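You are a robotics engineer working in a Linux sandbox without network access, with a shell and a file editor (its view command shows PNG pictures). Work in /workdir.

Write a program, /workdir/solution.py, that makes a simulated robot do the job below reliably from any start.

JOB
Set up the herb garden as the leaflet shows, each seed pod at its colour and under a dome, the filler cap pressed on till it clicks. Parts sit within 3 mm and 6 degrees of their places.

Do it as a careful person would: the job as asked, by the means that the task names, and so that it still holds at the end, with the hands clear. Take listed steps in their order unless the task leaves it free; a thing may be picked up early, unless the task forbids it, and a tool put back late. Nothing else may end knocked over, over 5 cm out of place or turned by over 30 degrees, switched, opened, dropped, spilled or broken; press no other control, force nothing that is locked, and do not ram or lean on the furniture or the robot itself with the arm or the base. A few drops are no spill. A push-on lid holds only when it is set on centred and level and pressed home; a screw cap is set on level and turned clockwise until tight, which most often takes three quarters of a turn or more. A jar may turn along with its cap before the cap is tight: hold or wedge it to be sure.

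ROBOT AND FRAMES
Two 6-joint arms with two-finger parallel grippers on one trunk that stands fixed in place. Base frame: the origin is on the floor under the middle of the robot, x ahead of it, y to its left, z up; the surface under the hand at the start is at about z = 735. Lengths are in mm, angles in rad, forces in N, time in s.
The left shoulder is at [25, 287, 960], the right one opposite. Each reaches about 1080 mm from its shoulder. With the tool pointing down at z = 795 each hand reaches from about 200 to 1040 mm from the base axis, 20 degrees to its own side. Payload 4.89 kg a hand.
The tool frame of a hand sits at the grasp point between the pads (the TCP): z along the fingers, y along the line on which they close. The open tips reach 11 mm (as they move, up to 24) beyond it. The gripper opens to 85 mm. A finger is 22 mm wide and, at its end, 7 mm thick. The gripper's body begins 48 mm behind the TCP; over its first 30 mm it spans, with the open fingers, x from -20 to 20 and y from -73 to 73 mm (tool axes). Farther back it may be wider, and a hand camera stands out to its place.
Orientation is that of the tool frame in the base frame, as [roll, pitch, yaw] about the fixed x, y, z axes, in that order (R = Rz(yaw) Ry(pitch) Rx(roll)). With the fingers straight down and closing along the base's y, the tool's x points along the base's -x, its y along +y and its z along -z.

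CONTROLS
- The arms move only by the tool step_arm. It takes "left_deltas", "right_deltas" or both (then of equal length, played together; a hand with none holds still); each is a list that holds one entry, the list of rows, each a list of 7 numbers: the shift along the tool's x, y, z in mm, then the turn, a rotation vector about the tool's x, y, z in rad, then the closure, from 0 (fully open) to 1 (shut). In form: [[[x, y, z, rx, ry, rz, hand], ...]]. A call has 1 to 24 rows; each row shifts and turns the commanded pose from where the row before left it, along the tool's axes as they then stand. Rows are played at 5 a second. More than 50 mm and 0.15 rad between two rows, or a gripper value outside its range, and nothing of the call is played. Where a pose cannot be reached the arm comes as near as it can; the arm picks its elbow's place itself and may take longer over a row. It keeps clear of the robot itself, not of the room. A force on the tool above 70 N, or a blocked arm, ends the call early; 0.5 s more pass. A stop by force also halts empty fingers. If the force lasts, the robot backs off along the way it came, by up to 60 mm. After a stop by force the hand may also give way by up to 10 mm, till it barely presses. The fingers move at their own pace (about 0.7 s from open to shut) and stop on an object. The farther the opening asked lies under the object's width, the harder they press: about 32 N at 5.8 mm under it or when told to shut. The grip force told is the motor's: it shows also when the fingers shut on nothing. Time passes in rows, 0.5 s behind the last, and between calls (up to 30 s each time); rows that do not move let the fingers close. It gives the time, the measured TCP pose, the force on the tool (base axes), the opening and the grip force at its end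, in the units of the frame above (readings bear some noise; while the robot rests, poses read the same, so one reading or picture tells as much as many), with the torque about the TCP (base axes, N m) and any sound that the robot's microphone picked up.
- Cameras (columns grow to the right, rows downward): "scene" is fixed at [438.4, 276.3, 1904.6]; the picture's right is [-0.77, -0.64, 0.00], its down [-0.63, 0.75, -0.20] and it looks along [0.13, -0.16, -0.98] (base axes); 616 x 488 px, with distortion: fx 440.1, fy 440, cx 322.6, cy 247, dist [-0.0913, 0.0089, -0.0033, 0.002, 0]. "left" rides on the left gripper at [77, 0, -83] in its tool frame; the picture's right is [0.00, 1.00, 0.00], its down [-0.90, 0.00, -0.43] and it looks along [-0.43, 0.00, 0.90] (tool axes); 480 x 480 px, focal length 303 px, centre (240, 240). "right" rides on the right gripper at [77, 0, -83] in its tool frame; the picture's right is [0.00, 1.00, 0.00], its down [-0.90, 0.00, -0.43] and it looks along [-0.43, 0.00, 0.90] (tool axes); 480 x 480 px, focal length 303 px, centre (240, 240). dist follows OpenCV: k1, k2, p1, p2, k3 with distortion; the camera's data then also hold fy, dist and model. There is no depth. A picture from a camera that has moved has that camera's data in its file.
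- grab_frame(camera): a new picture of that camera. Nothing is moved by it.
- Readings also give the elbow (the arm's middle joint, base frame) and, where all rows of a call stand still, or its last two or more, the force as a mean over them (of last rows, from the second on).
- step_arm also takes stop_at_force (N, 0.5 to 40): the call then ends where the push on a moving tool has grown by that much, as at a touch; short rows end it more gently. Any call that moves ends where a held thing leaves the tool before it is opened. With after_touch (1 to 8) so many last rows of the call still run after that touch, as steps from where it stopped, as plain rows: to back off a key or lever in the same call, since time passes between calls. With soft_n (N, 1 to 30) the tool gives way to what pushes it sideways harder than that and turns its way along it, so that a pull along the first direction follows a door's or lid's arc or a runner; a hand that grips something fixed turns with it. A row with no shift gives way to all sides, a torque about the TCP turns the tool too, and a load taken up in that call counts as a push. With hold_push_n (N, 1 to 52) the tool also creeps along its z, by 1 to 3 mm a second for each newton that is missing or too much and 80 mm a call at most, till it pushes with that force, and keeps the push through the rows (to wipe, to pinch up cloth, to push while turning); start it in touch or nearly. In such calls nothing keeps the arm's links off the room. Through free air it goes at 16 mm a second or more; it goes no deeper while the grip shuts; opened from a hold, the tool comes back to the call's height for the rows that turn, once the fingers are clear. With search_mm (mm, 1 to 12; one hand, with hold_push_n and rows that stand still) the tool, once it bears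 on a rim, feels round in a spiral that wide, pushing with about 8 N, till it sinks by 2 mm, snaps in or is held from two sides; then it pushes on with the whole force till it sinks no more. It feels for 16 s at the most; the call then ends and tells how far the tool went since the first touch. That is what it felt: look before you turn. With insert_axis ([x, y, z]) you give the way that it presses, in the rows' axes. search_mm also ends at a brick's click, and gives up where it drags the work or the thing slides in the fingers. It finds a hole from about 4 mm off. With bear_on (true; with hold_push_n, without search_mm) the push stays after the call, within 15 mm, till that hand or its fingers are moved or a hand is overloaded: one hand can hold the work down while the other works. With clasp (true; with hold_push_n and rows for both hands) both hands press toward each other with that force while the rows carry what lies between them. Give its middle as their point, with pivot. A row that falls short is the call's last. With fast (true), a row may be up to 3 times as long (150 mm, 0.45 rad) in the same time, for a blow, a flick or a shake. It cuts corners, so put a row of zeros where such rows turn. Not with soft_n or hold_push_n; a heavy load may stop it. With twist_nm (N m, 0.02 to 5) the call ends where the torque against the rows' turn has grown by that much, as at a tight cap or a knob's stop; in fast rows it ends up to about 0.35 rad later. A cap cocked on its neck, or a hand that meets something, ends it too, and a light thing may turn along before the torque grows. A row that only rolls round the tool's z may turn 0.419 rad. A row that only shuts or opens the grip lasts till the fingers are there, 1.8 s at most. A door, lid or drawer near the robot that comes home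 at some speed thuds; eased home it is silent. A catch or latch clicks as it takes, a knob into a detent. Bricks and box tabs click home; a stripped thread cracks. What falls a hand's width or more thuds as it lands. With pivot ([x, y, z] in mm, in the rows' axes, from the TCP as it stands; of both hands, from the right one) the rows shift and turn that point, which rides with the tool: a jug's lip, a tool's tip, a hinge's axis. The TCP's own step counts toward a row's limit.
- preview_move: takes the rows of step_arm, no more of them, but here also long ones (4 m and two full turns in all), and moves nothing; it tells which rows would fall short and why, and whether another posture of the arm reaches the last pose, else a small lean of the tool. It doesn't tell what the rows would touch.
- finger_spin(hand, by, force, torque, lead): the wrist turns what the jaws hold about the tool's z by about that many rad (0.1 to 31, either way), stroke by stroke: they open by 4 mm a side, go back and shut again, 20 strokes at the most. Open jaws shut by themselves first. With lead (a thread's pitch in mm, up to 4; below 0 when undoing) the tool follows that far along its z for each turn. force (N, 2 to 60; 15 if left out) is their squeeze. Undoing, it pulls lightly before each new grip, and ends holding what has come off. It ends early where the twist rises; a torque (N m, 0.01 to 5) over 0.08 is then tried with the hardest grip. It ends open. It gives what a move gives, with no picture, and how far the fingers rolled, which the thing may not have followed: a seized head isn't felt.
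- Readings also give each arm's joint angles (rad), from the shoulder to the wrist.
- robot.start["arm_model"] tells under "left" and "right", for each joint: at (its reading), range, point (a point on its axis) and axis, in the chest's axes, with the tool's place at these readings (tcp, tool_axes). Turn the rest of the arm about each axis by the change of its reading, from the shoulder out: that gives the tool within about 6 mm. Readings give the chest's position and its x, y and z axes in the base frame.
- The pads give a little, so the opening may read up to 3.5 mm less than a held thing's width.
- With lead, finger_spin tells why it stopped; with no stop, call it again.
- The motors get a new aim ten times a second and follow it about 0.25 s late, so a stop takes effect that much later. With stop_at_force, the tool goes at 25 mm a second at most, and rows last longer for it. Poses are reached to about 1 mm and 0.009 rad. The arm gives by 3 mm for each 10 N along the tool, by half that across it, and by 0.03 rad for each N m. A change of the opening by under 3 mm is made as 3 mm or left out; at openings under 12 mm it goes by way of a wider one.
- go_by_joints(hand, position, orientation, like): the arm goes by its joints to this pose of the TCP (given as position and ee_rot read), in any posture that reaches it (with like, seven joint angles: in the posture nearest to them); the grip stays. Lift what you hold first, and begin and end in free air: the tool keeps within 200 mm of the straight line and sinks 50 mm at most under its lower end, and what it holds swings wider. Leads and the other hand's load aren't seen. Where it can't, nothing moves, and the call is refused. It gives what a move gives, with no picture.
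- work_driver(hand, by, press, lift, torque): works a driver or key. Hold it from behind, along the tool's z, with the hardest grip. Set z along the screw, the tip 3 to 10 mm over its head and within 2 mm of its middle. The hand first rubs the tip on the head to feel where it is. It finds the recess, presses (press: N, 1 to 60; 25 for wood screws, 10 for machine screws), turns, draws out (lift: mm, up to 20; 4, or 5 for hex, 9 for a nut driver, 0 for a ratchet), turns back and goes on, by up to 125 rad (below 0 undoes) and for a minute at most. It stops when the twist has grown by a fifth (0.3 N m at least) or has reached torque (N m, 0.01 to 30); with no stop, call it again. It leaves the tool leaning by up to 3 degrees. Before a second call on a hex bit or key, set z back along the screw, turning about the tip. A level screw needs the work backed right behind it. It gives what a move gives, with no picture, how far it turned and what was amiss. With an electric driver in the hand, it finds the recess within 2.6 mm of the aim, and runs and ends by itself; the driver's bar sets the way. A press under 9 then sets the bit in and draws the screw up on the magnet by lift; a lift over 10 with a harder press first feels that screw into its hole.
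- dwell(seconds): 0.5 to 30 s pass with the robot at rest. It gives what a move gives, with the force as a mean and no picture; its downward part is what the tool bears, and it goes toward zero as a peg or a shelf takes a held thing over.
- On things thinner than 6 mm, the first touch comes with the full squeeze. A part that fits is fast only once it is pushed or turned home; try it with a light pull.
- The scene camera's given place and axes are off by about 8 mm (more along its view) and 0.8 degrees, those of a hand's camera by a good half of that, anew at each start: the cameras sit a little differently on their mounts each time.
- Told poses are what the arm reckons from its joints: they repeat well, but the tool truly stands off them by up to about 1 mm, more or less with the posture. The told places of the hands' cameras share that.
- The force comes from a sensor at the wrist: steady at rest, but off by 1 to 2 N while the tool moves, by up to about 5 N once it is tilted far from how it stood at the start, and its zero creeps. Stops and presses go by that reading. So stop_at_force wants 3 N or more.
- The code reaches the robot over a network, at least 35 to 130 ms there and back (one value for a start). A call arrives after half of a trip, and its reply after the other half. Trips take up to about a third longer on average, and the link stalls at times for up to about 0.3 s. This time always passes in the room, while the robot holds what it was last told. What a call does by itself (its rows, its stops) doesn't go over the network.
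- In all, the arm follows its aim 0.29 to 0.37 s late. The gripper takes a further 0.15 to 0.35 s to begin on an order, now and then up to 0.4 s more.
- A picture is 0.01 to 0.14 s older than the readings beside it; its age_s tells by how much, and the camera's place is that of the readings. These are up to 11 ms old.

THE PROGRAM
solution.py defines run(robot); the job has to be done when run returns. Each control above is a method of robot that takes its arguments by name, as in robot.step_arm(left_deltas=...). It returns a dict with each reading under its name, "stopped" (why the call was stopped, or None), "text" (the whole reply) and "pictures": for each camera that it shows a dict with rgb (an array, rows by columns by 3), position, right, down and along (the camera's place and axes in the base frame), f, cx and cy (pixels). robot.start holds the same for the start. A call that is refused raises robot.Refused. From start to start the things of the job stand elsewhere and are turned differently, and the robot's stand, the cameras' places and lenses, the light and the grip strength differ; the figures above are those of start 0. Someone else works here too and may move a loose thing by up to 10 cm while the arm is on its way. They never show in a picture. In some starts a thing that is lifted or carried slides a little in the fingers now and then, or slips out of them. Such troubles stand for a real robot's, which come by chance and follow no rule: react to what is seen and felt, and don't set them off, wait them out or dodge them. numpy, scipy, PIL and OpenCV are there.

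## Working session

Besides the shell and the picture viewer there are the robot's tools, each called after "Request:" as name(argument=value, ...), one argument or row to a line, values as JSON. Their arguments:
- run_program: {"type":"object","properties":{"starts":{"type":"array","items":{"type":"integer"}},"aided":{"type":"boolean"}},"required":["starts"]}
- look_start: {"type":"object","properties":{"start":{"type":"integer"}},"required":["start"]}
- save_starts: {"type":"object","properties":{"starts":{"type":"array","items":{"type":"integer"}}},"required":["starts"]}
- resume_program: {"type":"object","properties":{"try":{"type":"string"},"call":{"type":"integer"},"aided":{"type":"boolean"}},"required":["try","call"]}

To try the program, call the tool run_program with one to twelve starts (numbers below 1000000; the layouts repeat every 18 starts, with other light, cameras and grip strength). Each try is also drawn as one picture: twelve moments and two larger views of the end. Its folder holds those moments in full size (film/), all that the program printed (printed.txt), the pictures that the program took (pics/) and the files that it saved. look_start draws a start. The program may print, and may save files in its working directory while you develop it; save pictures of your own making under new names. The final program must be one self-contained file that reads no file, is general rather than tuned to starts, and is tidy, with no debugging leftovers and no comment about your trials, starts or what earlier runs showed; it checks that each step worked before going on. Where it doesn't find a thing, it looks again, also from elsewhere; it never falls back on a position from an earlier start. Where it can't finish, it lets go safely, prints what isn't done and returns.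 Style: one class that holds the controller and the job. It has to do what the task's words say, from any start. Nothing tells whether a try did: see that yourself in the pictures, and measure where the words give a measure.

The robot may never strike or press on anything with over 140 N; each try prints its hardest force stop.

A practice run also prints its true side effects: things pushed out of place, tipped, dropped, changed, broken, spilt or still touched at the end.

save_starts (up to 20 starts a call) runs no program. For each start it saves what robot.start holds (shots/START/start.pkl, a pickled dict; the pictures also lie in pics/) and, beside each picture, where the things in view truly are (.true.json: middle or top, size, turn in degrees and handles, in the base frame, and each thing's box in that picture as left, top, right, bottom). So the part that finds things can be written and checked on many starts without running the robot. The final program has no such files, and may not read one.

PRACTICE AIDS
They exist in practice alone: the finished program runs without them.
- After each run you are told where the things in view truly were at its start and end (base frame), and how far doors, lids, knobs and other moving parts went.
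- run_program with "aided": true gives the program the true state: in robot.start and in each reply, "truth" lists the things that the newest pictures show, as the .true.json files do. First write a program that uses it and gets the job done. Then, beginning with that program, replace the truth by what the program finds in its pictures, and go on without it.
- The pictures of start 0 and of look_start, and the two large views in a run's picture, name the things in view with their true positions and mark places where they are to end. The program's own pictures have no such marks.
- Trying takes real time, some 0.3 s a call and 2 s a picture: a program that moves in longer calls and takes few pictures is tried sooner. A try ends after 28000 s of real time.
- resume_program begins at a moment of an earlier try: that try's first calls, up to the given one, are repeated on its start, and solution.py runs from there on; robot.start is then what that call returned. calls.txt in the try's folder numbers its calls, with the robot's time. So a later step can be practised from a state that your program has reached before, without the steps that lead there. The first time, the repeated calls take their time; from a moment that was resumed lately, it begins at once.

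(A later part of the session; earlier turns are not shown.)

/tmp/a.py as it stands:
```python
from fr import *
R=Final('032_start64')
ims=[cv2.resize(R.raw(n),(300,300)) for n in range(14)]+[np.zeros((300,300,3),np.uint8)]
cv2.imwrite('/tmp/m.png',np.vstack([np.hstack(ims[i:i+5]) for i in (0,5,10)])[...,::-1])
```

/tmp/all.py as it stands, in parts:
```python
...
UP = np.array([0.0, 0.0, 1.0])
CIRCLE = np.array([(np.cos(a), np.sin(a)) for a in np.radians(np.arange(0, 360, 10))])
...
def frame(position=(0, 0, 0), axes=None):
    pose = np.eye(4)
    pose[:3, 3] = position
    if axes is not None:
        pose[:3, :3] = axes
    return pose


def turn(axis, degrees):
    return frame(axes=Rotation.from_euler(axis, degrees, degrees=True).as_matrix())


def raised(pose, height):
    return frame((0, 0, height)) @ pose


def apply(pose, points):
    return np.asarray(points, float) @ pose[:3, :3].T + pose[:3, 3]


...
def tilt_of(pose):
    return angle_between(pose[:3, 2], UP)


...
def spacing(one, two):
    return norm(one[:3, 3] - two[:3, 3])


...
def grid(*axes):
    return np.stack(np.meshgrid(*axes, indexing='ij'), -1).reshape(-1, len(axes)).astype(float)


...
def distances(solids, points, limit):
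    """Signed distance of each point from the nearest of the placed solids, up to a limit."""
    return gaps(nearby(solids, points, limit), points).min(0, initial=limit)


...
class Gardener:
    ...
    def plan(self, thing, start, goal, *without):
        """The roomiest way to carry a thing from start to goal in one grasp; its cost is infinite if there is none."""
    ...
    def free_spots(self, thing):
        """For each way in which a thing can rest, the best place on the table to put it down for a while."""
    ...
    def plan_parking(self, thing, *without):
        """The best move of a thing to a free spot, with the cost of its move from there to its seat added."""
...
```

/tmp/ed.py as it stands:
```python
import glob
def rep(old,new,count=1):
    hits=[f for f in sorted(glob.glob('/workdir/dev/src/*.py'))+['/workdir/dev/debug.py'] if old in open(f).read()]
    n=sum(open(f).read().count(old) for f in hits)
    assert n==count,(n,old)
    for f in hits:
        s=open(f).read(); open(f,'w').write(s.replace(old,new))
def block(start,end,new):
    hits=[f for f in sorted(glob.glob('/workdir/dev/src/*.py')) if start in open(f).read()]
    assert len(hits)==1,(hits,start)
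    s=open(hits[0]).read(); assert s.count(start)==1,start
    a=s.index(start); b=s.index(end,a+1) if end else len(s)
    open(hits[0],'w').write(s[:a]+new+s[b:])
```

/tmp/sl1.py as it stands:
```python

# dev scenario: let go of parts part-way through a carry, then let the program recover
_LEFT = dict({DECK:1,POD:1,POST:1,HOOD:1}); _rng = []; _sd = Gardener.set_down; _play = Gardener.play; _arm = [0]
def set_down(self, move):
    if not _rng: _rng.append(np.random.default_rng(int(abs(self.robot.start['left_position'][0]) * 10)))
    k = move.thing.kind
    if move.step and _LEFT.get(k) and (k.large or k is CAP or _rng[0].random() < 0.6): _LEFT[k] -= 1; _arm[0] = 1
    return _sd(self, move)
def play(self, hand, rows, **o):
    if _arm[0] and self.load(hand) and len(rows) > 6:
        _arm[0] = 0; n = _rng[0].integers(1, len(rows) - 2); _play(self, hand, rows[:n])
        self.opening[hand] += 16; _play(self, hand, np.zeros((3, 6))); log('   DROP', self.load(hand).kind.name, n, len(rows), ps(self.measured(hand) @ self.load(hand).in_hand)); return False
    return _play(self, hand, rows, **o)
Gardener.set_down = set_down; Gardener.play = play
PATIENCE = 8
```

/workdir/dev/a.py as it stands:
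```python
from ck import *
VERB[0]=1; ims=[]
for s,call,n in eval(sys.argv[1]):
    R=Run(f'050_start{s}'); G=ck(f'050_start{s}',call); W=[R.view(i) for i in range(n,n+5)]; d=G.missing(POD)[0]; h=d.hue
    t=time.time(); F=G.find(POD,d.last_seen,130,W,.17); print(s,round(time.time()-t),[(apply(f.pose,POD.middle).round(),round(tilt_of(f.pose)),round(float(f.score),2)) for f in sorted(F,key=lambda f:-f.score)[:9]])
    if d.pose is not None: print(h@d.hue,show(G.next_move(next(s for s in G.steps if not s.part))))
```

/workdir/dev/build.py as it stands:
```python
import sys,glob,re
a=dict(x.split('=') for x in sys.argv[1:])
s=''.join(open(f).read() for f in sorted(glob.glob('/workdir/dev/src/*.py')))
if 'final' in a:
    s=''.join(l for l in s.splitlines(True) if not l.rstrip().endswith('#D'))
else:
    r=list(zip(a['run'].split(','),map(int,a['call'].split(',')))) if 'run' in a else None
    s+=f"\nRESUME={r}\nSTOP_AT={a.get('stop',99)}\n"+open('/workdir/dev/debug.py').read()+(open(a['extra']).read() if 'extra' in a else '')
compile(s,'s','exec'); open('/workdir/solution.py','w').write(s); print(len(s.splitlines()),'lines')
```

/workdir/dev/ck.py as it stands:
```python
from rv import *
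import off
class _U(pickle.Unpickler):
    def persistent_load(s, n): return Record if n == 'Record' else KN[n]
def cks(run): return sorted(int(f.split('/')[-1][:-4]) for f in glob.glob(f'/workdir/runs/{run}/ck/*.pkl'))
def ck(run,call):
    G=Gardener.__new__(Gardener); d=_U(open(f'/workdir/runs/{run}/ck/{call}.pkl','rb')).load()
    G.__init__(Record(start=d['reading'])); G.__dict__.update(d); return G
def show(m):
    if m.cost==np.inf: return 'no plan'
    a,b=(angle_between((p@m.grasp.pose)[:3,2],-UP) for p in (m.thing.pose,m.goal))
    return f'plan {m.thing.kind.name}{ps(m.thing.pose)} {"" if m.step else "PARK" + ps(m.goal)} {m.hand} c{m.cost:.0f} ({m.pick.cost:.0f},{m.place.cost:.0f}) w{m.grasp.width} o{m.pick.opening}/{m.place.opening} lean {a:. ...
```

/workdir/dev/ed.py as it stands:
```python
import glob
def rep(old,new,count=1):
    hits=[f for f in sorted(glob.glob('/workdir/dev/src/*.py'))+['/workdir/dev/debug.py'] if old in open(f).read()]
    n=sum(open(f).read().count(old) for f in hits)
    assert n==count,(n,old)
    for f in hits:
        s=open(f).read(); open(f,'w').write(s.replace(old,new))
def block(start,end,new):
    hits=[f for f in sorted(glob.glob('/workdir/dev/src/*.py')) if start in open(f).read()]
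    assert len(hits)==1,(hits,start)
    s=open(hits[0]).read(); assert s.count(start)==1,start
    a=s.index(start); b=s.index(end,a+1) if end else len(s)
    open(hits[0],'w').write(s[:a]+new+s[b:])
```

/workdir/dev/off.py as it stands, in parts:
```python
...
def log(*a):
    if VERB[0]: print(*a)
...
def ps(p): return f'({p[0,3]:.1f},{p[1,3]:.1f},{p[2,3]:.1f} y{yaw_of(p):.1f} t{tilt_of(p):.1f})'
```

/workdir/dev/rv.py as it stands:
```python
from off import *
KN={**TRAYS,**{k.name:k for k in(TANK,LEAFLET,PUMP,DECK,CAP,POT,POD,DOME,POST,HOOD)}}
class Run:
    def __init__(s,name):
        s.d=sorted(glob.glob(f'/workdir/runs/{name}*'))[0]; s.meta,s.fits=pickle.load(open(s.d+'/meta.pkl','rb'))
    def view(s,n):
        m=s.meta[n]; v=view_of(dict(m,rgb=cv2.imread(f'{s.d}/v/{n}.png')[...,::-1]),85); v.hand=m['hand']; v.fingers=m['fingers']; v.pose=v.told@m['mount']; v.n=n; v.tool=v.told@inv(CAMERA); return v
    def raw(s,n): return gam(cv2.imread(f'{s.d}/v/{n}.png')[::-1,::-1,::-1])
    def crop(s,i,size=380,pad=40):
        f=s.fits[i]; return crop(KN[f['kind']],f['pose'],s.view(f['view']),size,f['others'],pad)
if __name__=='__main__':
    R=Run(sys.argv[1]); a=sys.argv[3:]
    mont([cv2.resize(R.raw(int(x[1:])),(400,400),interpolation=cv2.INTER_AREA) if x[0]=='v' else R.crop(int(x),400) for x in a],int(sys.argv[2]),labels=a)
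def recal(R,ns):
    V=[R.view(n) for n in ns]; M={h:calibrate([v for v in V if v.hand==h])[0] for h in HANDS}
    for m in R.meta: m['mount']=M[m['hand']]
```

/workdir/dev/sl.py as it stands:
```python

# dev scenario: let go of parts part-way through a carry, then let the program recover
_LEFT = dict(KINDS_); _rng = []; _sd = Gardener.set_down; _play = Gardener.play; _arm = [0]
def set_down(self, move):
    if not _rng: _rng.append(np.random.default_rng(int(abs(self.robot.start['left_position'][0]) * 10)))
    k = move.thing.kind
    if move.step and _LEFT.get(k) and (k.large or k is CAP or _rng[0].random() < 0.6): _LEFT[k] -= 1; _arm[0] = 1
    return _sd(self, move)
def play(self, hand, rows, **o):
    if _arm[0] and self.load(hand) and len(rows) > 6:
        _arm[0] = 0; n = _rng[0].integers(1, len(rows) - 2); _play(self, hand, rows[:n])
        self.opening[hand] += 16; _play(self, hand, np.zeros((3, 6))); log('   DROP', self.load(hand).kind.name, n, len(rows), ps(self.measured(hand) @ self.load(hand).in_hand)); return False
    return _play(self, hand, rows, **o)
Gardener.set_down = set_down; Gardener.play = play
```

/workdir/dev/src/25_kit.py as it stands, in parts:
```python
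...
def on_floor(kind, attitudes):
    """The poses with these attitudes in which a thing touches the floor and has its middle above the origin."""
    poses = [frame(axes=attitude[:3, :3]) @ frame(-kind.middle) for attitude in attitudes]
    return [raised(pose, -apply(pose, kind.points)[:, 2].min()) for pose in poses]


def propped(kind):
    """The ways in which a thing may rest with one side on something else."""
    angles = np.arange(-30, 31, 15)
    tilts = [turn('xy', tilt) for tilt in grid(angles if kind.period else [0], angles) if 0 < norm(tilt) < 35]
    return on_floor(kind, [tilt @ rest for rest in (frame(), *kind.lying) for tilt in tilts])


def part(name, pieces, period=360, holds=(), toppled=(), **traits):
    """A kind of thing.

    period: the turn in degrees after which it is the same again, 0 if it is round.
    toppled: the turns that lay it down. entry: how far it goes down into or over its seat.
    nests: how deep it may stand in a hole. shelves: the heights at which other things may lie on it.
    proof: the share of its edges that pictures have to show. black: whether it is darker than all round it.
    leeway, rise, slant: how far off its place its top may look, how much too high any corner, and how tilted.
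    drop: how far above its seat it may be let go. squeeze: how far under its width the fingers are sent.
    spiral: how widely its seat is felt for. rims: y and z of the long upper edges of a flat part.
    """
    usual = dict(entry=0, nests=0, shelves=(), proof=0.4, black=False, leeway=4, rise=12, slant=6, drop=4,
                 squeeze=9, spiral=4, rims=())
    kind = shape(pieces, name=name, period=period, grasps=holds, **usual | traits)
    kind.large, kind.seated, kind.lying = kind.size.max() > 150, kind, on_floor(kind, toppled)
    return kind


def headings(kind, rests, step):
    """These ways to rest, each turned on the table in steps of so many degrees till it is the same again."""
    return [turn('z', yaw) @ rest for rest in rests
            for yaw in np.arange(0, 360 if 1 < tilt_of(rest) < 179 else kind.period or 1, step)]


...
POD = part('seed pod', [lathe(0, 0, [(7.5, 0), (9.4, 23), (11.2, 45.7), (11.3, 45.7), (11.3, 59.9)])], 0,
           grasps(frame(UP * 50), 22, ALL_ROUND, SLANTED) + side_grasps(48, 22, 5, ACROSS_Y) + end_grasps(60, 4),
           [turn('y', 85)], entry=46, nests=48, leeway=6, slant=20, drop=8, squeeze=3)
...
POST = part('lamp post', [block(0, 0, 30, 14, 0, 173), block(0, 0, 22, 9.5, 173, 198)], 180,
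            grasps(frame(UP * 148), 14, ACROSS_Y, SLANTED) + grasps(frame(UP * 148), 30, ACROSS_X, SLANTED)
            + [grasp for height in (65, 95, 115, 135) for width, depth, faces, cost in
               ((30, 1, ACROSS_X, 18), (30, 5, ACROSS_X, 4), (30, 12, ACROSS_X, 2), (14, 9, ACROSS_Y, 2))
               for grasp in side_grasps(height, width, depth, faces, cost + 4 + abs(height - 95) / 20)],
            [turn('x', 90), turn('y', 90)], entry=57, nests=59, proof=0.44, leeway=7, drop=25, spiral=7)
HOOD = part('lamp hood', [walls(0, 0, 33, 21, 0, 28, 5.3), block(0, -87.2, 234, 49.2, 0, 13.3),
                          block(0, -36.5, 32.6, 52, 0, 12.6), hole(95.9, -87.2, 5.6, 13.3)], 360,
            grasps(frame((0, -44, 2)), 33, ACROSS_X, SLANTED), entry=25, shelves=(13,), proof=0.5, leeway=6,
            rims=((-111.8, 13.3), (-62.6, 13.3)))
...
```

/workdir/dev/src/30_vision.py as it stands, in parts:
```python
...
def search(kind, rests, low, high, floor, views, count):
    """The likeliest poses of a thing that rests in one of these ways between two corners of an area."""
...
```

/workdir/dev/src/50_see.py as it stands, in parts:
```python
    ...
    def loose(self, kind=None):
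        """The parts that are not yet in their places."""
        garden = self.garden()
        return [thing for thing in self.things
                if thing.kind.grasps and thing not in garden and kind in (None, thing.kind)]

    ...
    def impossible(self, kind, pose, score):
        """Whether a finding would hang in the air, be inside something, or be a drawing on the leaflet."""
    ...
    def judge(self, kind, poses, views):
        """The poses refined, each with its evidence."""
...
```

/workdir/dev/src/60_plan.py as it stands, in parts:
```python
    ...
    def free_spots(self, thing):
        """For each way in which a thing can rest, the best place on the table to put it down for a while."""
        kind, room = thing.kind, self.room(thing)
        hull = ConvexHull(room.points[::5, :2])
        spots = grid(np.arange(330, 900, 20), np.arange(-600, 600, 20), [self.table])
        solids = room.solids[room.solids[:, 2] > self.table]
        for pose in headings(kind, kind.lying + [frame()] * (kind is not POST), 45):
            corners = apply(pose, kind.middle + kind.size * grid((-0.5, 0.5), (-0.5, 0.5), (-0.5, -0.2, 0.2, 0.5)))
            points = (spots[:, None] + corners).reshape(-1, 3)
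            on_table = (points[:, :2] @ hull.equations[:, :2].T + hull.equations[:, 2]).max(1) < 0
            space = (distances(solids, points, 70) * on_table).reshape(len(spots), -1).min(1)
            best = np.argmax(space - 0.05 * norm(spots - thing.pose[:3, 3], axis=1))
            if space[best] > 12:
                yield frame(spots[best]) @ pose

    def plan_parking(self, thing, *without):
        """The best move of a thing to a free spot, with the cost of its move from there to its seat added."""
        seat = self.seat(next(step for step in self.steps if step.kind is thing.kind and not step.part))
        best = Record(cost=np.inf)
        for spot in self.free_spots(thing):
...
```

```bash
cd /workdir/dev; cat > b1.py <<'E'
from ck import *
c=[k for k in cks('050_start81') if k>242][0]; G=ck('050_start81',c); pod=max(G.loose(POD),key=lambda t:tilt_of(t.pose)); hood=G.loose(HOOD)[0]
print(ps(hood.pose),show(G.plan_parking(pod,hood)),show(G.plan_parking(hood)))
for s in G.free_spots(hood): print(ps(s),G.plan(hood,hood.pose,s).cost)
for o in G.loose():
    if o is not pod and o.pose is not None and spacing(o.pose,pod.pose)<120: print(o.kind.name,ps(o.pose),G.plan(pod,pod.pose,pod.pose,o).cost)
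print(G.plan(pod,pod.pose,pod.pose).cost,G.plan(pod,pod.pose,pod.pose,*G.loose(POD)).cost)
E
cat > b2.py <<'E'
from ck import *
R=Run('050_start92'); G=ck('050_start92',238); W=[R.view(i) for i in range(77,82)]; spot=np.array([730,-54,772.])
for lift in (0,5,10,15,20):
    F=list(G.judge(POD,search(POD,propped(POD),spot[:2]-30,spot[:2],735+lift,W,2),W)); print(lift,[(apply(f.pose,POD.middle).round(),round(tilt_of(f.pose)),round(float(f.score),2),G.impossible(POD,f.pose,f.score)) for f in F])
E
(timeout 300 python b1.py & timeout 200 python b2.py; wait)
```

```text
0 [(array([730., -54., 772.]), 21, 0.46, True), (array([728., -71., 764.]), 13, 0.29, False)]
5 [(array([730., -54., 772.]), 21, 0.46, True), (array([730., -69., 776.]), 17, 0.36, False)]
10 [(array([723., -55., 774.]), 27, 0.41, True), (array([736., -55., 773.]), 24, 0.42, True)]
15 [(array([730., -82., 778.]), 57, 0.61, False), (array([722., -55., 776.]), 25, 0.41, True)]
20 [(array([730., -82., 778.]), 57, 0.61, False), (array([747., -58., 779.]), 50, 0.38, False)]
(738.0,-254.7,739.4 y-85.0 t0.0) plan seed pod(616.8,-237.9,746.1 y103.6 t85.0) PARK(491.1,-61.1,742.5 y135.0 t85.0) right c52 (2,1) w60 o76/76 lean 5/5 no plan
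(610.0,100.0,735.0 y0.0 t0.0) inf
(770.0,260.0,735.0 y45.0 t0.0) inf
(610.0,0.0,735.0 y180.0 t0.0) inf
(850.0,200.0,735.0 y-135.0 t0.0) inf
seed pod (563.8,-216.9,739.4 y1.1 t0.0) inf
seed pod (559.1,-164.5,739.4 y-1.5 t0.0) inf
seed pod (573.0,-322.2,739.4 y1.0 t0.0) inf
dome (507.7,-274.6,739.4 y-0.6 t0.0) inf
inf inf
```

```bash
cd /workdir/dev; cat > e.py <<'E'
from ed import *
block("def propped(","def part(",'''def propped(kind):
    """The ways in which a thing may lean on another; a round thing may also be wedged above the floor."""
    angles = np.arange(-30, 31, 15)
    rolls, lifts = (angles, [0]) if kind.period else ([0], (0, 8, 16, 24))
    tilts = [turn('xy', tilt) for tilt in grid(rolls, angles) if 0 < norm(tilt) < 35]
    poses = on_floor(kind, [tilt @ rest for rest in (frame(), *kind.lying) for tilt in tilts])
    return [raised(pose, lift) for pose in poses for lift in lifts]


''')
rep('''        for pose in headings(kind, kind.lying + [frame()] * (kind is not POST), 45):
            corners = apply(pose, kind.middle + kind.size * grid((-0.5, 0.5), (-0.5, 0.5), (-0.5, -0.2, 0.2, 0.5)))
            points = (spots[:, None] + corners).reshape(-1, 3)
''','''        across = [np.linspace(-0.5, 0.5, 2 + int(size / 50)) for size in kind.size[:2]]
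        body = kind.middle + kind.size * grid(*across, (-0.5, -0.2, 0.2, 0.5))
        for pose in headings(kind, kind.lying + [frame()] * (kind is not POST), 45):
            points = (spots[:, None] + apply(pose, body)).reshape(-1, 3)
''')
E
python e.py; (timeout 300 python b1.py | head -12 & timeout 400 python a.py "[(92,238,77)]" | cut -c1-200; wait)
```

```text
(738.0,-254.7,739.4 y-85.0 t0.0) plan seed pod(616.8,-237.9,746.1 y103.6 t85.0) PARK(491.1,-61.1,742.5 y135.0 t85.0) right c52 (2,1) w60 o76/76 lean 5/5 no plan
seed pod (563.8,-216.9,739.4 y1.1 t0.0) inf
seed pod (559.1,-164.5,739.4 y-1.5 t0.0) inf
seed pod (573.0,-322.2,739.4 y1.0 t0.0) inf
dome (507.7,-274.6,739.4 y-0.6 t0.0) inf
inf inf
   found seed pod (728.9,-107.4,761.7 y84.8 t56.7) 0.61
92 19 [(array([ 714., -182.,  770.]), 0, 0.64), (array([ 717., -130.,  770.]), 0, 0.61), (array([730., -82., 778.]), 57, 0.61), (array([ 714., -182.,  784.]), 0, 0.44), (array([723., -55., 773.]), 27,
0.9999673392694938 plan seed pod(728.9,-107.4,761.7 y84.8 t56.7) PARK(610.0,0.0,735.0 y30.0 t0.0) right c40 (7,11) w22 o38/38 lean 12/45
```

```bash
cd /workdir/dev; cat > e.py <<'E'
from ed import *
rep('''                yield frame(spots[best]) @ pose
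''','''                yield frame(spots[best]) @ pose
        # A large flat part seldom finds a free spot, but it can make way where it lies.
        if kind.rims and not self.held and tilt_of(thing.pose) < 5:
            shifted = [frame((*way, 0)) @ thing.pose for way in 30 * CIRCLE]
            yield max(shifted, key=lambda pose: distances(solids, apply(pose, kind.points) + 15 * UP, 20).min())
''')
E
python e.py; timeout 200 python b1.py | head -2; rm -rf /tmp/src_v10; cp -r src /tmp/src_v10; sed 's/KINDS_/{POST:1,HOOD:1}/' sl.py > /tmp/sl1.py; echo "PATIENCE = 10" >> /tmp/sl1.py; python build.py run=050_start81,050_start92,050_start96 call=242,238,275 extra=/tmp/sl1.py
```

```text
(738.0,-254.7,739.4 y-85.0 t0.0) plan seed pod(616.8,-237.9,746.1 y103.6 t85.0) PARK(491.1,-61.1,742.5 y135.0 t85.0) right c52 (2,1) w60 o76/76 lean 5/5 plan lamp hood(738.0,-254.7,739.4 y-85.0 t0.0) PARK(743.2,-225.2,739.4 y-85.0 t0.0) right c24 (3,3) w33 o49/49 lean 0/0
(743.2,-225.2,739.4 y-85.0 t0.0) 5.4727591197322605
1924 lines
```

Request:
resume_program(
  try="050_start81",
  call=242,
)

```text
start 81: the program ran to its end; ended at 2239 s after 509 calls; force stops 0; side effects: none; picture: runs/051_start81/film.png
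truly, at the start (base frame, mm): herb garden tank middle [622.0, 46.0, 773.0], turned -84.0 degrees; water pump middle [517.0, 337.0, 761.0], turned -87.0 degrees; planting deck middle [687.0, 369.0, 751.0], turned -84.0 degrees; net pot middle [439.0, 464.0, 765.0], turned -48.0 degrees; basil seed pod middle [573.0, -321.0, 769.0], turned -85.0 degrees; sprouting dome middle [497.0, -169.0, 757.0], turned -85.0 degrees; net pot middle [565.0, 409.0, 765.0], turned -84.0 degrees; chives seed pod middle [559.0, -164.0, 769.0], turned -85.0 degrees; sprouting dome middle [466.0, -225.0, 757.0], turned -85.0 degrees; net pot middle [571.0, 356.0, 765.0], turned -84.0 degrees; dill seed pod middle [599.0, -278.0, 769.0], turned 70.0 degrees; sprouting dome middle [507.0, -274.0, 757.0], turned -85.0 degrees; net pot middle [469.0, 226.0, 765.0], turned 21.0 degrees; mint seed pod middle [666.0, -414.0, 765.0], turned 142.0 degrees; sprouting dome middle [475.0, -330.0, 757.0], turned -85.0 degrees; net pot middle [582.0, 251.0, 765.0], turned -84.0 degrees
truly, at the end (base frame, mm): herb garden tank middle [622.0, 46.0, 773.0], turned -84.0 degrees; planting deck middle [609.0, 44.0, 817.0], turned -84.0 degrees; net pot middle [607.0, -53.0, 797.0], turned -141.0 degrees; basil seed pod middle [586.0, 138.0, 805.0], turned -19.0 degrees; sprouting dome middle [597.0, 43.0, 829.0], turned -64.0 degrees; net pot middle [592.0, 90.0, 797.0], turned 162.0 degrees; chives seed pod middle [592.0, 90.0, 805.0], turned -17.0 degrees; sprouting dome middle [602.0, -6.0, 829.0], turned -22.0 degrees; net pot middle [602.0, -6.0, 797.0], turned -138.0 degrees; dill seed pod middle [598.0, 42.0, 805.0], turned 170.0 degrees; sprouting dome middle [592.0, 89.0, 829.0], turned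 -3.0 degrees; net pot middle [597.0, 42.0, 797.0], turned 12.0 degrees; mint seed pod middle [601.0, -5.0, 805.0], turned -136.0 degrees; sprouting dome middle [585.0, 137.0, 829.0], turned -2.0 degrees; net pot middle [586.0, 137.0, 797.0], turned -153.0 degrees; chilli seed pod middle [607.0, -53.0, 805.0], turned -19.0 degrees
Stopped: the lamp hood is nowhere to be seen. Not done: lamp hood
```

Request:
resume_program(
  try="050_start92",
  call=238,
)

```text
start 92: the program ran to its end; ended at 1195 s after 296 calls; force stops 0; side effects: none; picture: runs/052_start92/film.png
truly, at the start (base frame, mm): herb garden tank middle [781.0, 80.0, 773.0], turned -89.0 degrees; water pump middle [644.0, 387.0, 761.0], turned -16.0 degrees; planting deck middle [833.0, 377.0, 751.0], turned -91.0 degrees; net pot middle [718.0, 485.0, 765.0], turned -91.0 degrees; basil seed pod middle [709.0, -288.0, 769.0], turned -93.0 degrees; sprouting dome middle [654.0, -127.0, 757.0], turned -93.0 degrees; net pot middle [717.0, 432.0, 765.0], turned -91.0 degrees; chives seed pod middle [716.0, -130.0, 769.0], turned -93.0 degrees; sprouting dome middle [616.0, -178.0, 757.0], turned -93.0 degrees; net pot middle [716.0, 379.0, 765.0], turned -91.0 degrees; dill seed pod middle [712.0, -235.0, 769.0], turned -93.0 degrees; sprouting dome middle [650.0, -232.0, 757.0], turned -93.0 degrees; net pot middle [715.0, 327.0, 765.0], turned -91.0 degrees; mint seed pod middle [707.0, -341.0, 769.0], turned -93.0 degrees; sprouting dome middle [611.0, -283.0, 757.0], turned -93.0 degrees; net pot middle [713.0, 274.0, 765.0], turned -91.0 degrees
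truly, at the end (base frame, mm): herb garden tank middle [780.0, 80.0, 773.0], turned -89.0 degrees; planting deck middle [768.0, 79.0, 817.0], turned -89.0 degrees; net pot middle [757.0, -16.0, 797.0], turned -12.0 degrees; basil seed pod middle [755.0, 175.0, 805.0], turned -31.0 degrees; sprouting dome middle [756.0, 30.0, 829.0], turned -37.0 degrees; net pot middle [756.0, 30.0, 797.0], turned 74.0 degrees; chives seed pod middle [756.0, 127.0, 805.0], turned -32.0 degrees; sprouting dome middle [756.0, 128.0, 829.0], turned -91.0 degrees; net pot middle [756.0, 127.0, 797.0], turned 135.0 degrees; dill seed pod middle [755.0, 79.0, 805.0], turned -119.0 degrees; sprouting dome middle [754.0, 175.0, 829.0], turned -17.0 degrees; net pot middle [755.0, 175.0, 797.0], turned -166.0 degrees; mint seed pod middle [757.0, 31.0, 805.0], turned -32.0 degrees; sprouting dome middle [757.0, -17.0, 829.0], turned -16.0 degrees; net pot middle [755.0, 79.0, 797.0], turned -153.0 degrees; chilli seed pod middle [757.0, -17.0, 805.0], turned -31.0 degrees
The herb garden is set up.
```

Request:
resume_program(
  try="050_start96",
  call=275,
)

```text
start 96: the program ran to its end; ended at 1183 s after 280 calls; force stops 0; side effects: none; picture: runs/053_start96/film.png
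truly, at the start (base frame, mm): herb garden tank middle [608.0, 43.0, 773.0], turned -96.0 degrees; water pump middle [457.0, 339.0, 761.0], turned 91.0 degrees; planting deck middle [686.0, 356.0, 751.0], turned -92.0 degrees; net pot middle [572.0, 466.0, 765.0], turned -92.0 degrees; basil seed pod middle [570.0, -318.0, 769.0], turned -90.0 degrees; sprouting dome middle [508.0, -159.0, 757.0], turned -90.0 degrees; net pot middle [571.0, 413.0, 765.0], turned -92.0 degrees; chives seed pod middle [570.0, -159.0, 769.0], turned -90.0 degrees; sprouting dome middle [472.0, -212.0, 757.0], turned -90.0 degrees; net pot middle [480.0, 398.0, 765.0], turned -75.0 degrees; dill seed pod middle [570.0, -265.0, 769.0], turned -90.0 degrees; sprouting dome middle [508.0, -265.0, 757.0], turned -90.0 degrees; net pot middle [567.0, 308.0, 765.0], turned -92.0 degrees; mint seed pod middle [570.0, -371.0, 769.0], turned -90.0 degrees; sprouting dome middle [472.0, -318.0, 757.0], turned -90.0 degrees; net pot middle [565.0, 255.0, 765.0], turned -92.0 degrees
truly, at the end (base frame, mm): herb garden tank middle [608.0, 43.0, 773.0], turned -96.0 degrees; planting deck middle [595.0, 44.0, 817.0], turned -96.0 degrees; net pot middle [592.0, 141.0, 797.0], turned 150.0 degrees; basil seed pod middle [591.0, 140.0, 805.0], turned -37.0 degrees; sprouting dome middle [583.0, 45.0, 829.0], turned -79.0 degrees; net pot middle [573.0, -52.0, 797.0], turned 171.0 degrees; chives seed pod middle [588.0, 93.0, 805.0], turned -76.0 degrees; sprouting dome middle [592.0, 140.0, 829.0], turned -36.0 degrees; net pot middle [578.0, -4.0, 797.0], turned -81.0 degrees; dill seed pod middle [583.0, 45.0, 805.0], turned -50.0 degrees; sprouting dome middle [587.0, 92.0, 829.0], turned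 -23.0 degrees; net pot middle [587.0, 92.0, 797.0], turned -157.0 degrees; mint seed pod middle [578.0, -3.0, 805.0], turned -36.0 degrees; sprouting dome middle [573.0, -52.0, 829.0], turned -21.0 degrees; net pot middle [583.0, 45.0, 797.0], turned -157.0 degrees; chilli seed pod middle [572.0, -51.0, 805.0], turned -36.0 degrees
The herb garden is set up.
```

```bash
cp /tmp/solution_v9_final.py /workdir/solution.py; cd /workdir/runs; for s in 051_start81 052_start92 053_start96; do echo "--- $s"; grep -E "DROP|MISHAP|CRASH|  found lamp hood|plan lamp hood|^END" $s/log.txt | cut -c1-125 | uniq | head -22; done; cd ../dev; cat > a.py <<'E'
from ck import *
R=Run('051_start81'); L=open(R.d+'/log.txt').read().split('\n')
i=[k for k,l in enumerate(L) if 'DROP' in l][-1]; call=int([l for l in L[i:] if l.startswith('==')][0].split('call ')[1].split()[0])
n=[i for i,m in enumerate(R.meta) if m['call']>call][:5]; print(call,n,len(R.meta))
A,B=Run('052'),Run('053')
cv2.imwrite('/tmp/m.png',np.hstack([cv2.resize(im,(360,360),interpolation=cv2.INTER_AREA)[...,::-1] for im in (R.raw(n[0]),R.raw(n[3]),A.raw(len(A.meta)-1),B.raw(len(B.meta)-1))]))
E
python a.py
```

```text
--- 051_start81
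   plan lamp hood(738.0,-254.7,739.4 y-85.0 t0.0) PARK(743.2,-225.2,739.4 y-85.0 t0.0) right c62 (3,3) w33 o49/49 lean 0/0
   found lamp hood (743.6,-224.7,743.2 y-85.0 t1.9) 0.78
   DROP lamp post 19 29 (614.8,188.6,857.9 y84.4 t22.8)
   MISHAP the lamp post slipped out of the fingers
   plan lamp hood(743.6,-224.7,743.2 y-85.0 t1.9)  right c2 (1,1) w33 o49/49 lean 2/0
   DROP lamp hood 16 19 (682.4,51.0,973.4 y-84.6 t0.4)
   MISHAP the lamp hood slipped out of the fingers
   MISHAP the lamp hood is nowhere to be seen
END calls 751 real=2647 cpu=966
--- 052_start92
   DROP lamp post 1 21 (668.6,452.9,792.9 y72.5 t0.7)
   MISHAP the lamp post slipped out of the fingers
   plan lamp hood(882.6,-242.9,739.7 y-92.5 t0.0)  right c6 (4,3) w33 o49/49 lean 12/12
   DROP lamp hood 5 21 (882.2,-243.1,911.5 y-92.4 t0.2)
   MISHAP the lamp hood slipped out of the fingers
   found lamp hood (909.2,-253.9,743.6 y-97.5 t0.0) 0.69
   plan lamp hood(909.2,-253.9,743.6 y-97.5 t0.0)  right c5 (2,3) w33 o49/49 lean 12/12
END calls 534 real=1215 cpu=89
--- 053_start96
   DROP lamp post 5 21 (528.5,401.9,848.4 y78.7 t0.3)
   MISHAP the lamp post slipped out of the fingers
   plan lamp hood(739.7,-265.0,738.8 y-89.9 t0.0)  right c4 (3,1) w33 o49/49 lean 0/0
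   DROP lamp hood 3 20 (739.5,-265.1,853.5 y-90.2 t0.5)
   MISHAP the lamp hood slipped out of the fingers
   found lamp hood (751.1,-263.3,738.8 y-89.5 t0.0) 0.8
   plan lamp hood(751.1,-263.3,738.8 y-89.5 t0.0)  right c4 (3,1) w33 o49/49 lean 0/0
END calls 555 real=1154 cpu=75
528 [96, 97, 98, 99, 100] 201
```

View /tmp/m.png

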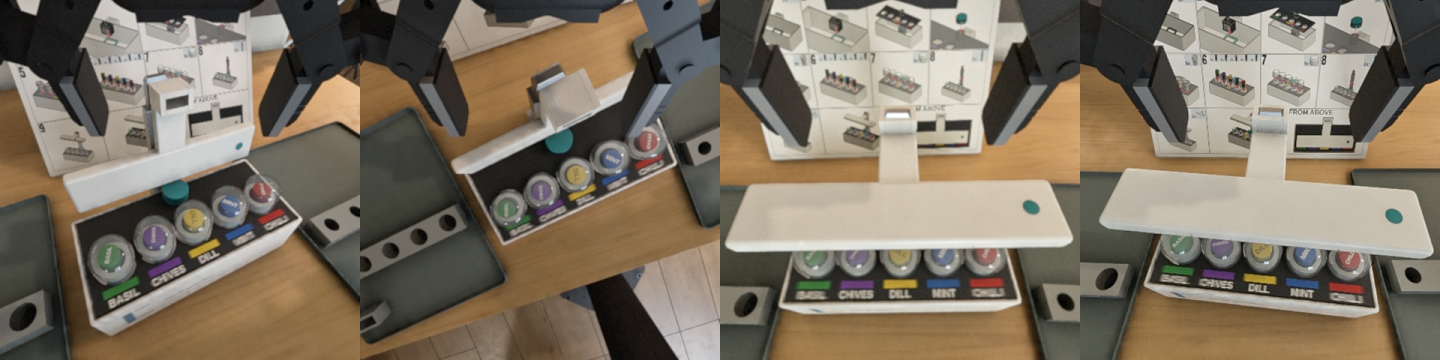

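```bash
cd /workdir/dev; python build.py final=1; wc /workdir/solution.py; grep -n '#D' /workdir/solution.py | head; awk 'length>120' /workdir/solution.py | head; python -m pyflakes /workdir/solution.py; cp /workdir/solution.py /tmp/solution_v10_final.py; diff /tmp/solution_v9_final.py /tmp/solution_v10_final.py | wc -l
```

```text
1803 lines
 1803 12101 96921 /workdir/solution.py
205
python3.13: No module named pyflakes
```

```bash
cd /workdir; cmp solution.py /tmp/solution_v10_final.py && echo same; python -c "import ast;ast.parse(open('solution.py').read())"; diff /tmp/solution_v9_final.py /tmp/solution_v10_final.py
```

```text
same
252a253,254
> # The table ends soon behind the leaflet, and higher furniture may stand there.
> BEHIND_LEAFLET = np.array([solid(650, 0, 1000, 4000, 0, 230)])
404c406
< TRAY_FLOOR, CAP_STROKE, SEATED_PROOF, PATIENCE = 4, 1.4, 0.35, 12
---
> TRAY_FLOOR, CAP_STROKE, SEATED_PROOF, PATIENCE = 4, 1.4, 0.35, 20
426,429c428,431
< def end_grasps(length, depth):
<     """Ways to hold a lying round part between its two ends."""
<     spots = [frame(UP * length / 2) @ turn('z', face) @ turn('y', 90) @ frame(-UP * depth) for face in ACROSS_Y]
<     return [grasp for spot in spots for grasp in grasps(spot, length, ACROSS_X, SLANTED, 2)]
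---
> def end_grasps(length, depth, faces=ACROSS_Y, cost=2):
>     """Ways to hold a lying part between its two ends."""
>     spots = [frame(UP * length / 2) @ turn('z', face) @ turn('y', 90) @ frame(-UP * depth) for face in faces]
>     return [grasp for spot in spots for grasp in grasps(spot, length, ACROSS_X, SLANTED, cost)]
436a439,453
> def on_floor(kind, attitudes):
>     """The poses with these attitudes in which a thing touches the floor and has its middle above the origin."""
>     poses = [frame(axes=attitude[:3, :3]) @ frame(-kind.middle) for attitude in attitudes]
>     return [raised(pose, -apply(pose, kind.points)[:, 2].min()) for pose in poses]
> 
> 
> def propped(kind):
>     """The ways in which a thing may lean on another; a round thing may also be wedged above the floor."""
>     angles = np.arange(-30, 31, 15)
>     rolls, lifts = (angles, [0]) if kind.period else ([0], (0, 8, 16, 24))
>     tilts = [turn('xy', tilt) for tilt in grid(rolls, angles) if 0 < norm(tilt) < 35]
>     poses = on_floor(kind, [tilt @ rest for rest in (frame(), *kind.lying) for tilt in tilts])
>     return [raised(pose, lift) for pose in poses for lift in lifts]
> 
> 
446c463
<     spiral: how widely its seat is felt for.
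---
>     spiral: how widely its seat is felt for. rims: y and z of the long upper edges of a flat part.
449c466
<                  squeeze=9, spiral=4)
---
>                  squeeze=9, spiral=4, rims=())
451,453c468
<     kind.large, kind.seated = kind.size.max() > 150, kind
<     lying = [attitude @ frame(-kind.middle) for attitude in toppled]
<     kind.lying = [raised(pose, -apply(pose, kind.points)[:, 2].min()) for pose in lying]
---
>     kind.large, kind.seated, kind.lying = kind.size.max() > 150, kind, on_floor(kind, toppled)
480,481c495,499
<             + side_grasps(17, 40, 0, ACROSS_X, 4) + side_grasps(17, 30, -3, ACROSS_Y, 4),
<             [turn('x', 90), turn('y', 90)], entry=8, proof=0.28, black=True)
---
>             + side_grasps(17, 40, 0, ACROSS_X, 4) + side_grasps(17, 30, -3, ACROSS_Y, 4)
>             + end_grasps(33, -7, ACROSS_X + ACROSS_Y, 6),
>             [turn('x', 90), turn('y', 90), turn('y', 145)], entry=8, proof=0.28, black=True)
> # But for its small nozzle, the pump looks the same the other way round.
> PUMP_END_FOR_END = frame(UP * 33) @ turn('x', 180)
486c504
<             shelves=(5.5,), proof=0.41, rise=3.7, drop=3)
---
>             shelves=(5.5, 17.4), proof=0.41, rise=3.7, drop=3, rims=((-55, 5), (55, 5)))
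513c531,532
<             grasps(frame((0, -44, 2)), 33, ACROSS_X, SLANTED), entry=25, shelves=(13,), proof=0.5, leeway=6)
---
>             grasps(frame((0, -44, 2)), 33, ACROSS_X, SLANTED), entry=25, shelves=(13,), proof=0.5, leeway=6,
>             rims=((-111.8, 13.3), (-62.6, 13.3)))
785,789d803
< def too_bright(kind, pose, views, solids):
<     inside = apply(pose, 0.7 * kind.points + 0.3 * kind.middle)
<     return kind.black and np.percentile(seen_colours(inside, views, solids), 70) > 0.58
< 
< 
795a810,817
> def off_colour(kind, pose, views, solids):
>     """Whether a pod in this pose would have a grey top, or a black part would be too bright."""
>     if kind is POD:
>         return norm(tint(apply(pose, POD_TOP), views, solids)) < 0.17
>     inside = apply(pose, 0.7 * kind.points + 0.3 * kind.middle)
>     return kind.black and np.percentile(seen_colours(inside, views, solids), 70) > 0.58
> 
> 
826c848
< def straight_lines(views, floor, things, known, count):
---
> def straight_lines(views, floor, things, known, longest, count=10):
835c857
<         lines.append(ends[(length > 50) & (length < 190) & (height.min(1) > -3) & (height.max(1) < 215)
---
>         lines.append(ends[(length > 50) & (length < longest) & (height.min(1) > -3) & (height.max(1) < 215)
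870a893,902
> def poses_hinged(kind, point, along, views):
>     """Likely poses of a flat thing, face up, that has one of its long upper edges on this line."""
>     shifts = np.outer(np.arange(-110, 111, 1.5), along)
>     for way in (along, -along):
>         across = unit(np.cross(UP, way))
>         hinge = frame(point, np.c_[way, across, np.cross(way, across)])
>         poses = [hinge @ turn('x', roll) @ frame((0, -y, -z)) for y, z in kind.rims for roll in range(-70, 71, 2)]
>         yield likeliest(kind, poses, shifts, views)
> 
> 
1083,1084c1115,1116
<             norm(apply(pose, kind.middle) - apply(self.seat(step), kind.middle)) < 25
<             for step in self.steps if step.kind is kind)
---
>             norm(apply(pose, kind.middle) - apply(seat, kind.middle)) < 25 and norm((pose - seat)[:2, 3]) < 16
>             for seat in (self.seat(step) for step in self.steps if step.kind is kind))
1134c1166
<         return score if len(near) > 1 and not too_bright(kind, pose, near, others) else 0
---
>         return score if len(near) > 1 and not off_colour(kind, pose, near, others) else 0
1149,1150c1181,1185
<     def candidates(self, kind, centre, radius, views):
<         """Batches of likely poses for things of a kind: standing, lying, at their seats, on top of other things."""
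---
>     def candidates(self, kind, centre, radius, views, findings):
>         """Batches of likely poses for things of a kind.
> 
>         They stand, lie or lean, are at their seats or on top of other things, or are propped up near the findings.
>         """
1154c1189
<         if kind is POST:
---
>         if kind is POST or kind.rims:
1156,1157c1191,1193
<             yield [pose for point, along in straight_lines(near, self.table, self.located(), self.opaque(), 10)
<                    for pose in poses_along(kind, point, along, views_of(point, views, 5))]
---
>             lines = straight_lines(near, self.table, self.located(), self.opaque(), 260 if kind.rims else 190)
>             poses_on = poses_hinged if kind.rims else poses_along
>             yield [pose for point, along in lines for pose in poses_on(kind, point, along, views_of(point, views, 5))]
1159c1195,1196
<             yield search(kind, kind.lying, low, high, floor, views, count)
---
>             poses = search(kind, kind.lying, low, high, floor, views, count)
>             yield poses + [pose @ PUMP_END_FOR_END for pose in poses if kind is PUMP]
1168a1206,1213
>         if kind.grasps and not (kind.large or kind.clear):
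>             solids, spots = self.opaque(), []
>             for found in sorted(findings, key=lambda found: -found.score):
>                 spot = apply(found.pose, kind.middle)
>                 if distances(solids, spot[None], 9)[0] > 4 and all(norm(spot - other) > 25 for other in spots):
>                     spots.append(spot)
>             for spot in spots[:3]:
>                 yield search(kind, propped(kind), spot[:2] - 30, spot[:2], self.floor_under(spot), views, 2)
1181,1182c1226,1230
<     def find(self, kind, centre, radius, views, weigh_all=False):
<         """Looks in the views for the missing things of a kind; gives all the findings that it has weighed."""
---
>     def find(self, kind, centre, radius, views, margin=0.05):
>         """Looks in the views for the missing things of a kind; gives all the findings that it has weighed.
> 
>         A finding that exceeds the proof by the margin is taken without waiting for better ones.
>         """
1184c1232
<         for poses in self.candidates(kind, centre, radius, views) if self.missing(kind) else ():
---
>         for poses in self.candidates(kind, centre, radius, views, findings) if self.missing(kind) else ():
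1186c1234
<             self.adopt(kind, findings, np.inf if weigh_all else kind.proof + 0.05)
---
>             self.adopt(kind, findings, kind.proof + margin)
1203c1251
<     def look_for(self, thing, attempt):
---
>     def look_for(self, thing, step):
1206a1255
>         A fruitless search counts as four tries of the step.
1208c1257
<         angles, faint = np.array(ALL_SIDES) + (20 * (attempt % 3 - 1), 0), []
---
>         angles, faint = np.array(ALL_SIDES) + (20 * (step.tries % 3 - 1), 0), []
1220c1269
<             findings = {kind: self.find(kind, centre, radius, views, weigh_all=kind.clear) for kind in kinds}
---
>             findings = {kind: self.find(kind, centre, radius, views, np.inf if kind.clear else 0.17) for kind in kinds}
1225a1275
>             step.tries += 3
1318c1368
<         shows = score > (0.55 if kind.black else 1) * SEATED_PROOF and not too_bright(kind, pose, views, others)
---
>         shows = score > (0.55 if kind.black else 1) * SEATED_PROOF and not off_colour(kind, pose, views, others)
1345c1395,1396
<         furniture = np.vstack([BEAM, self.board()])
---
>         behind = [] if self.leaflet.pose is None else [frame((middle_of(self.leaflet)[0], 0, self.table))]
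>         furniture = np.vstack([BEAM, self.board(), *(placed(BEHIND_LEAFLET, pose) for pose in behind)])
1423a1475,1476
>         across = [np.linspace(-0.5, 0.5, 2 + int(size / 50)) for size in kind.size[:2]]
>         body = kind.middle + kind.size * grid(*across, (-0.5, -0.2, 0.2, 0.5))
1425,1426c1478
<             corners = apply(pose, kind.middle + kind.size * grid((-0.5, 0.5), (-0.5, 0.5), (-0.5, -0.2, 0.2, 0.5)))
<             points = (spots[:, None] + corners).reshape(-1, 3)
---
>             points = (spots[:, None] + apply(pose, body)).reshape(-1, 3)
1431a1484,1487
>         # A large flat part seldom finds a free spot, but it can make way where it lies.
>         if kind.rims and not self.held and tilt_of(thing.pose) < 5:
>             shifted = [frame((*way, 0)) @ thing.pose for way in 30 * CIRCLE]
>             yield max(shifted, key=lambda pose: distances(solids, apply(pose, kind.points) + 15 * UP, 20).min())
1539a1596,1597
>         else:
>             self.out_of_reach[hand].append(tool)
1682c1740
<                     return self.look_for(thing, step.tries)
---
>                     return self.look_for(thing, step)
```

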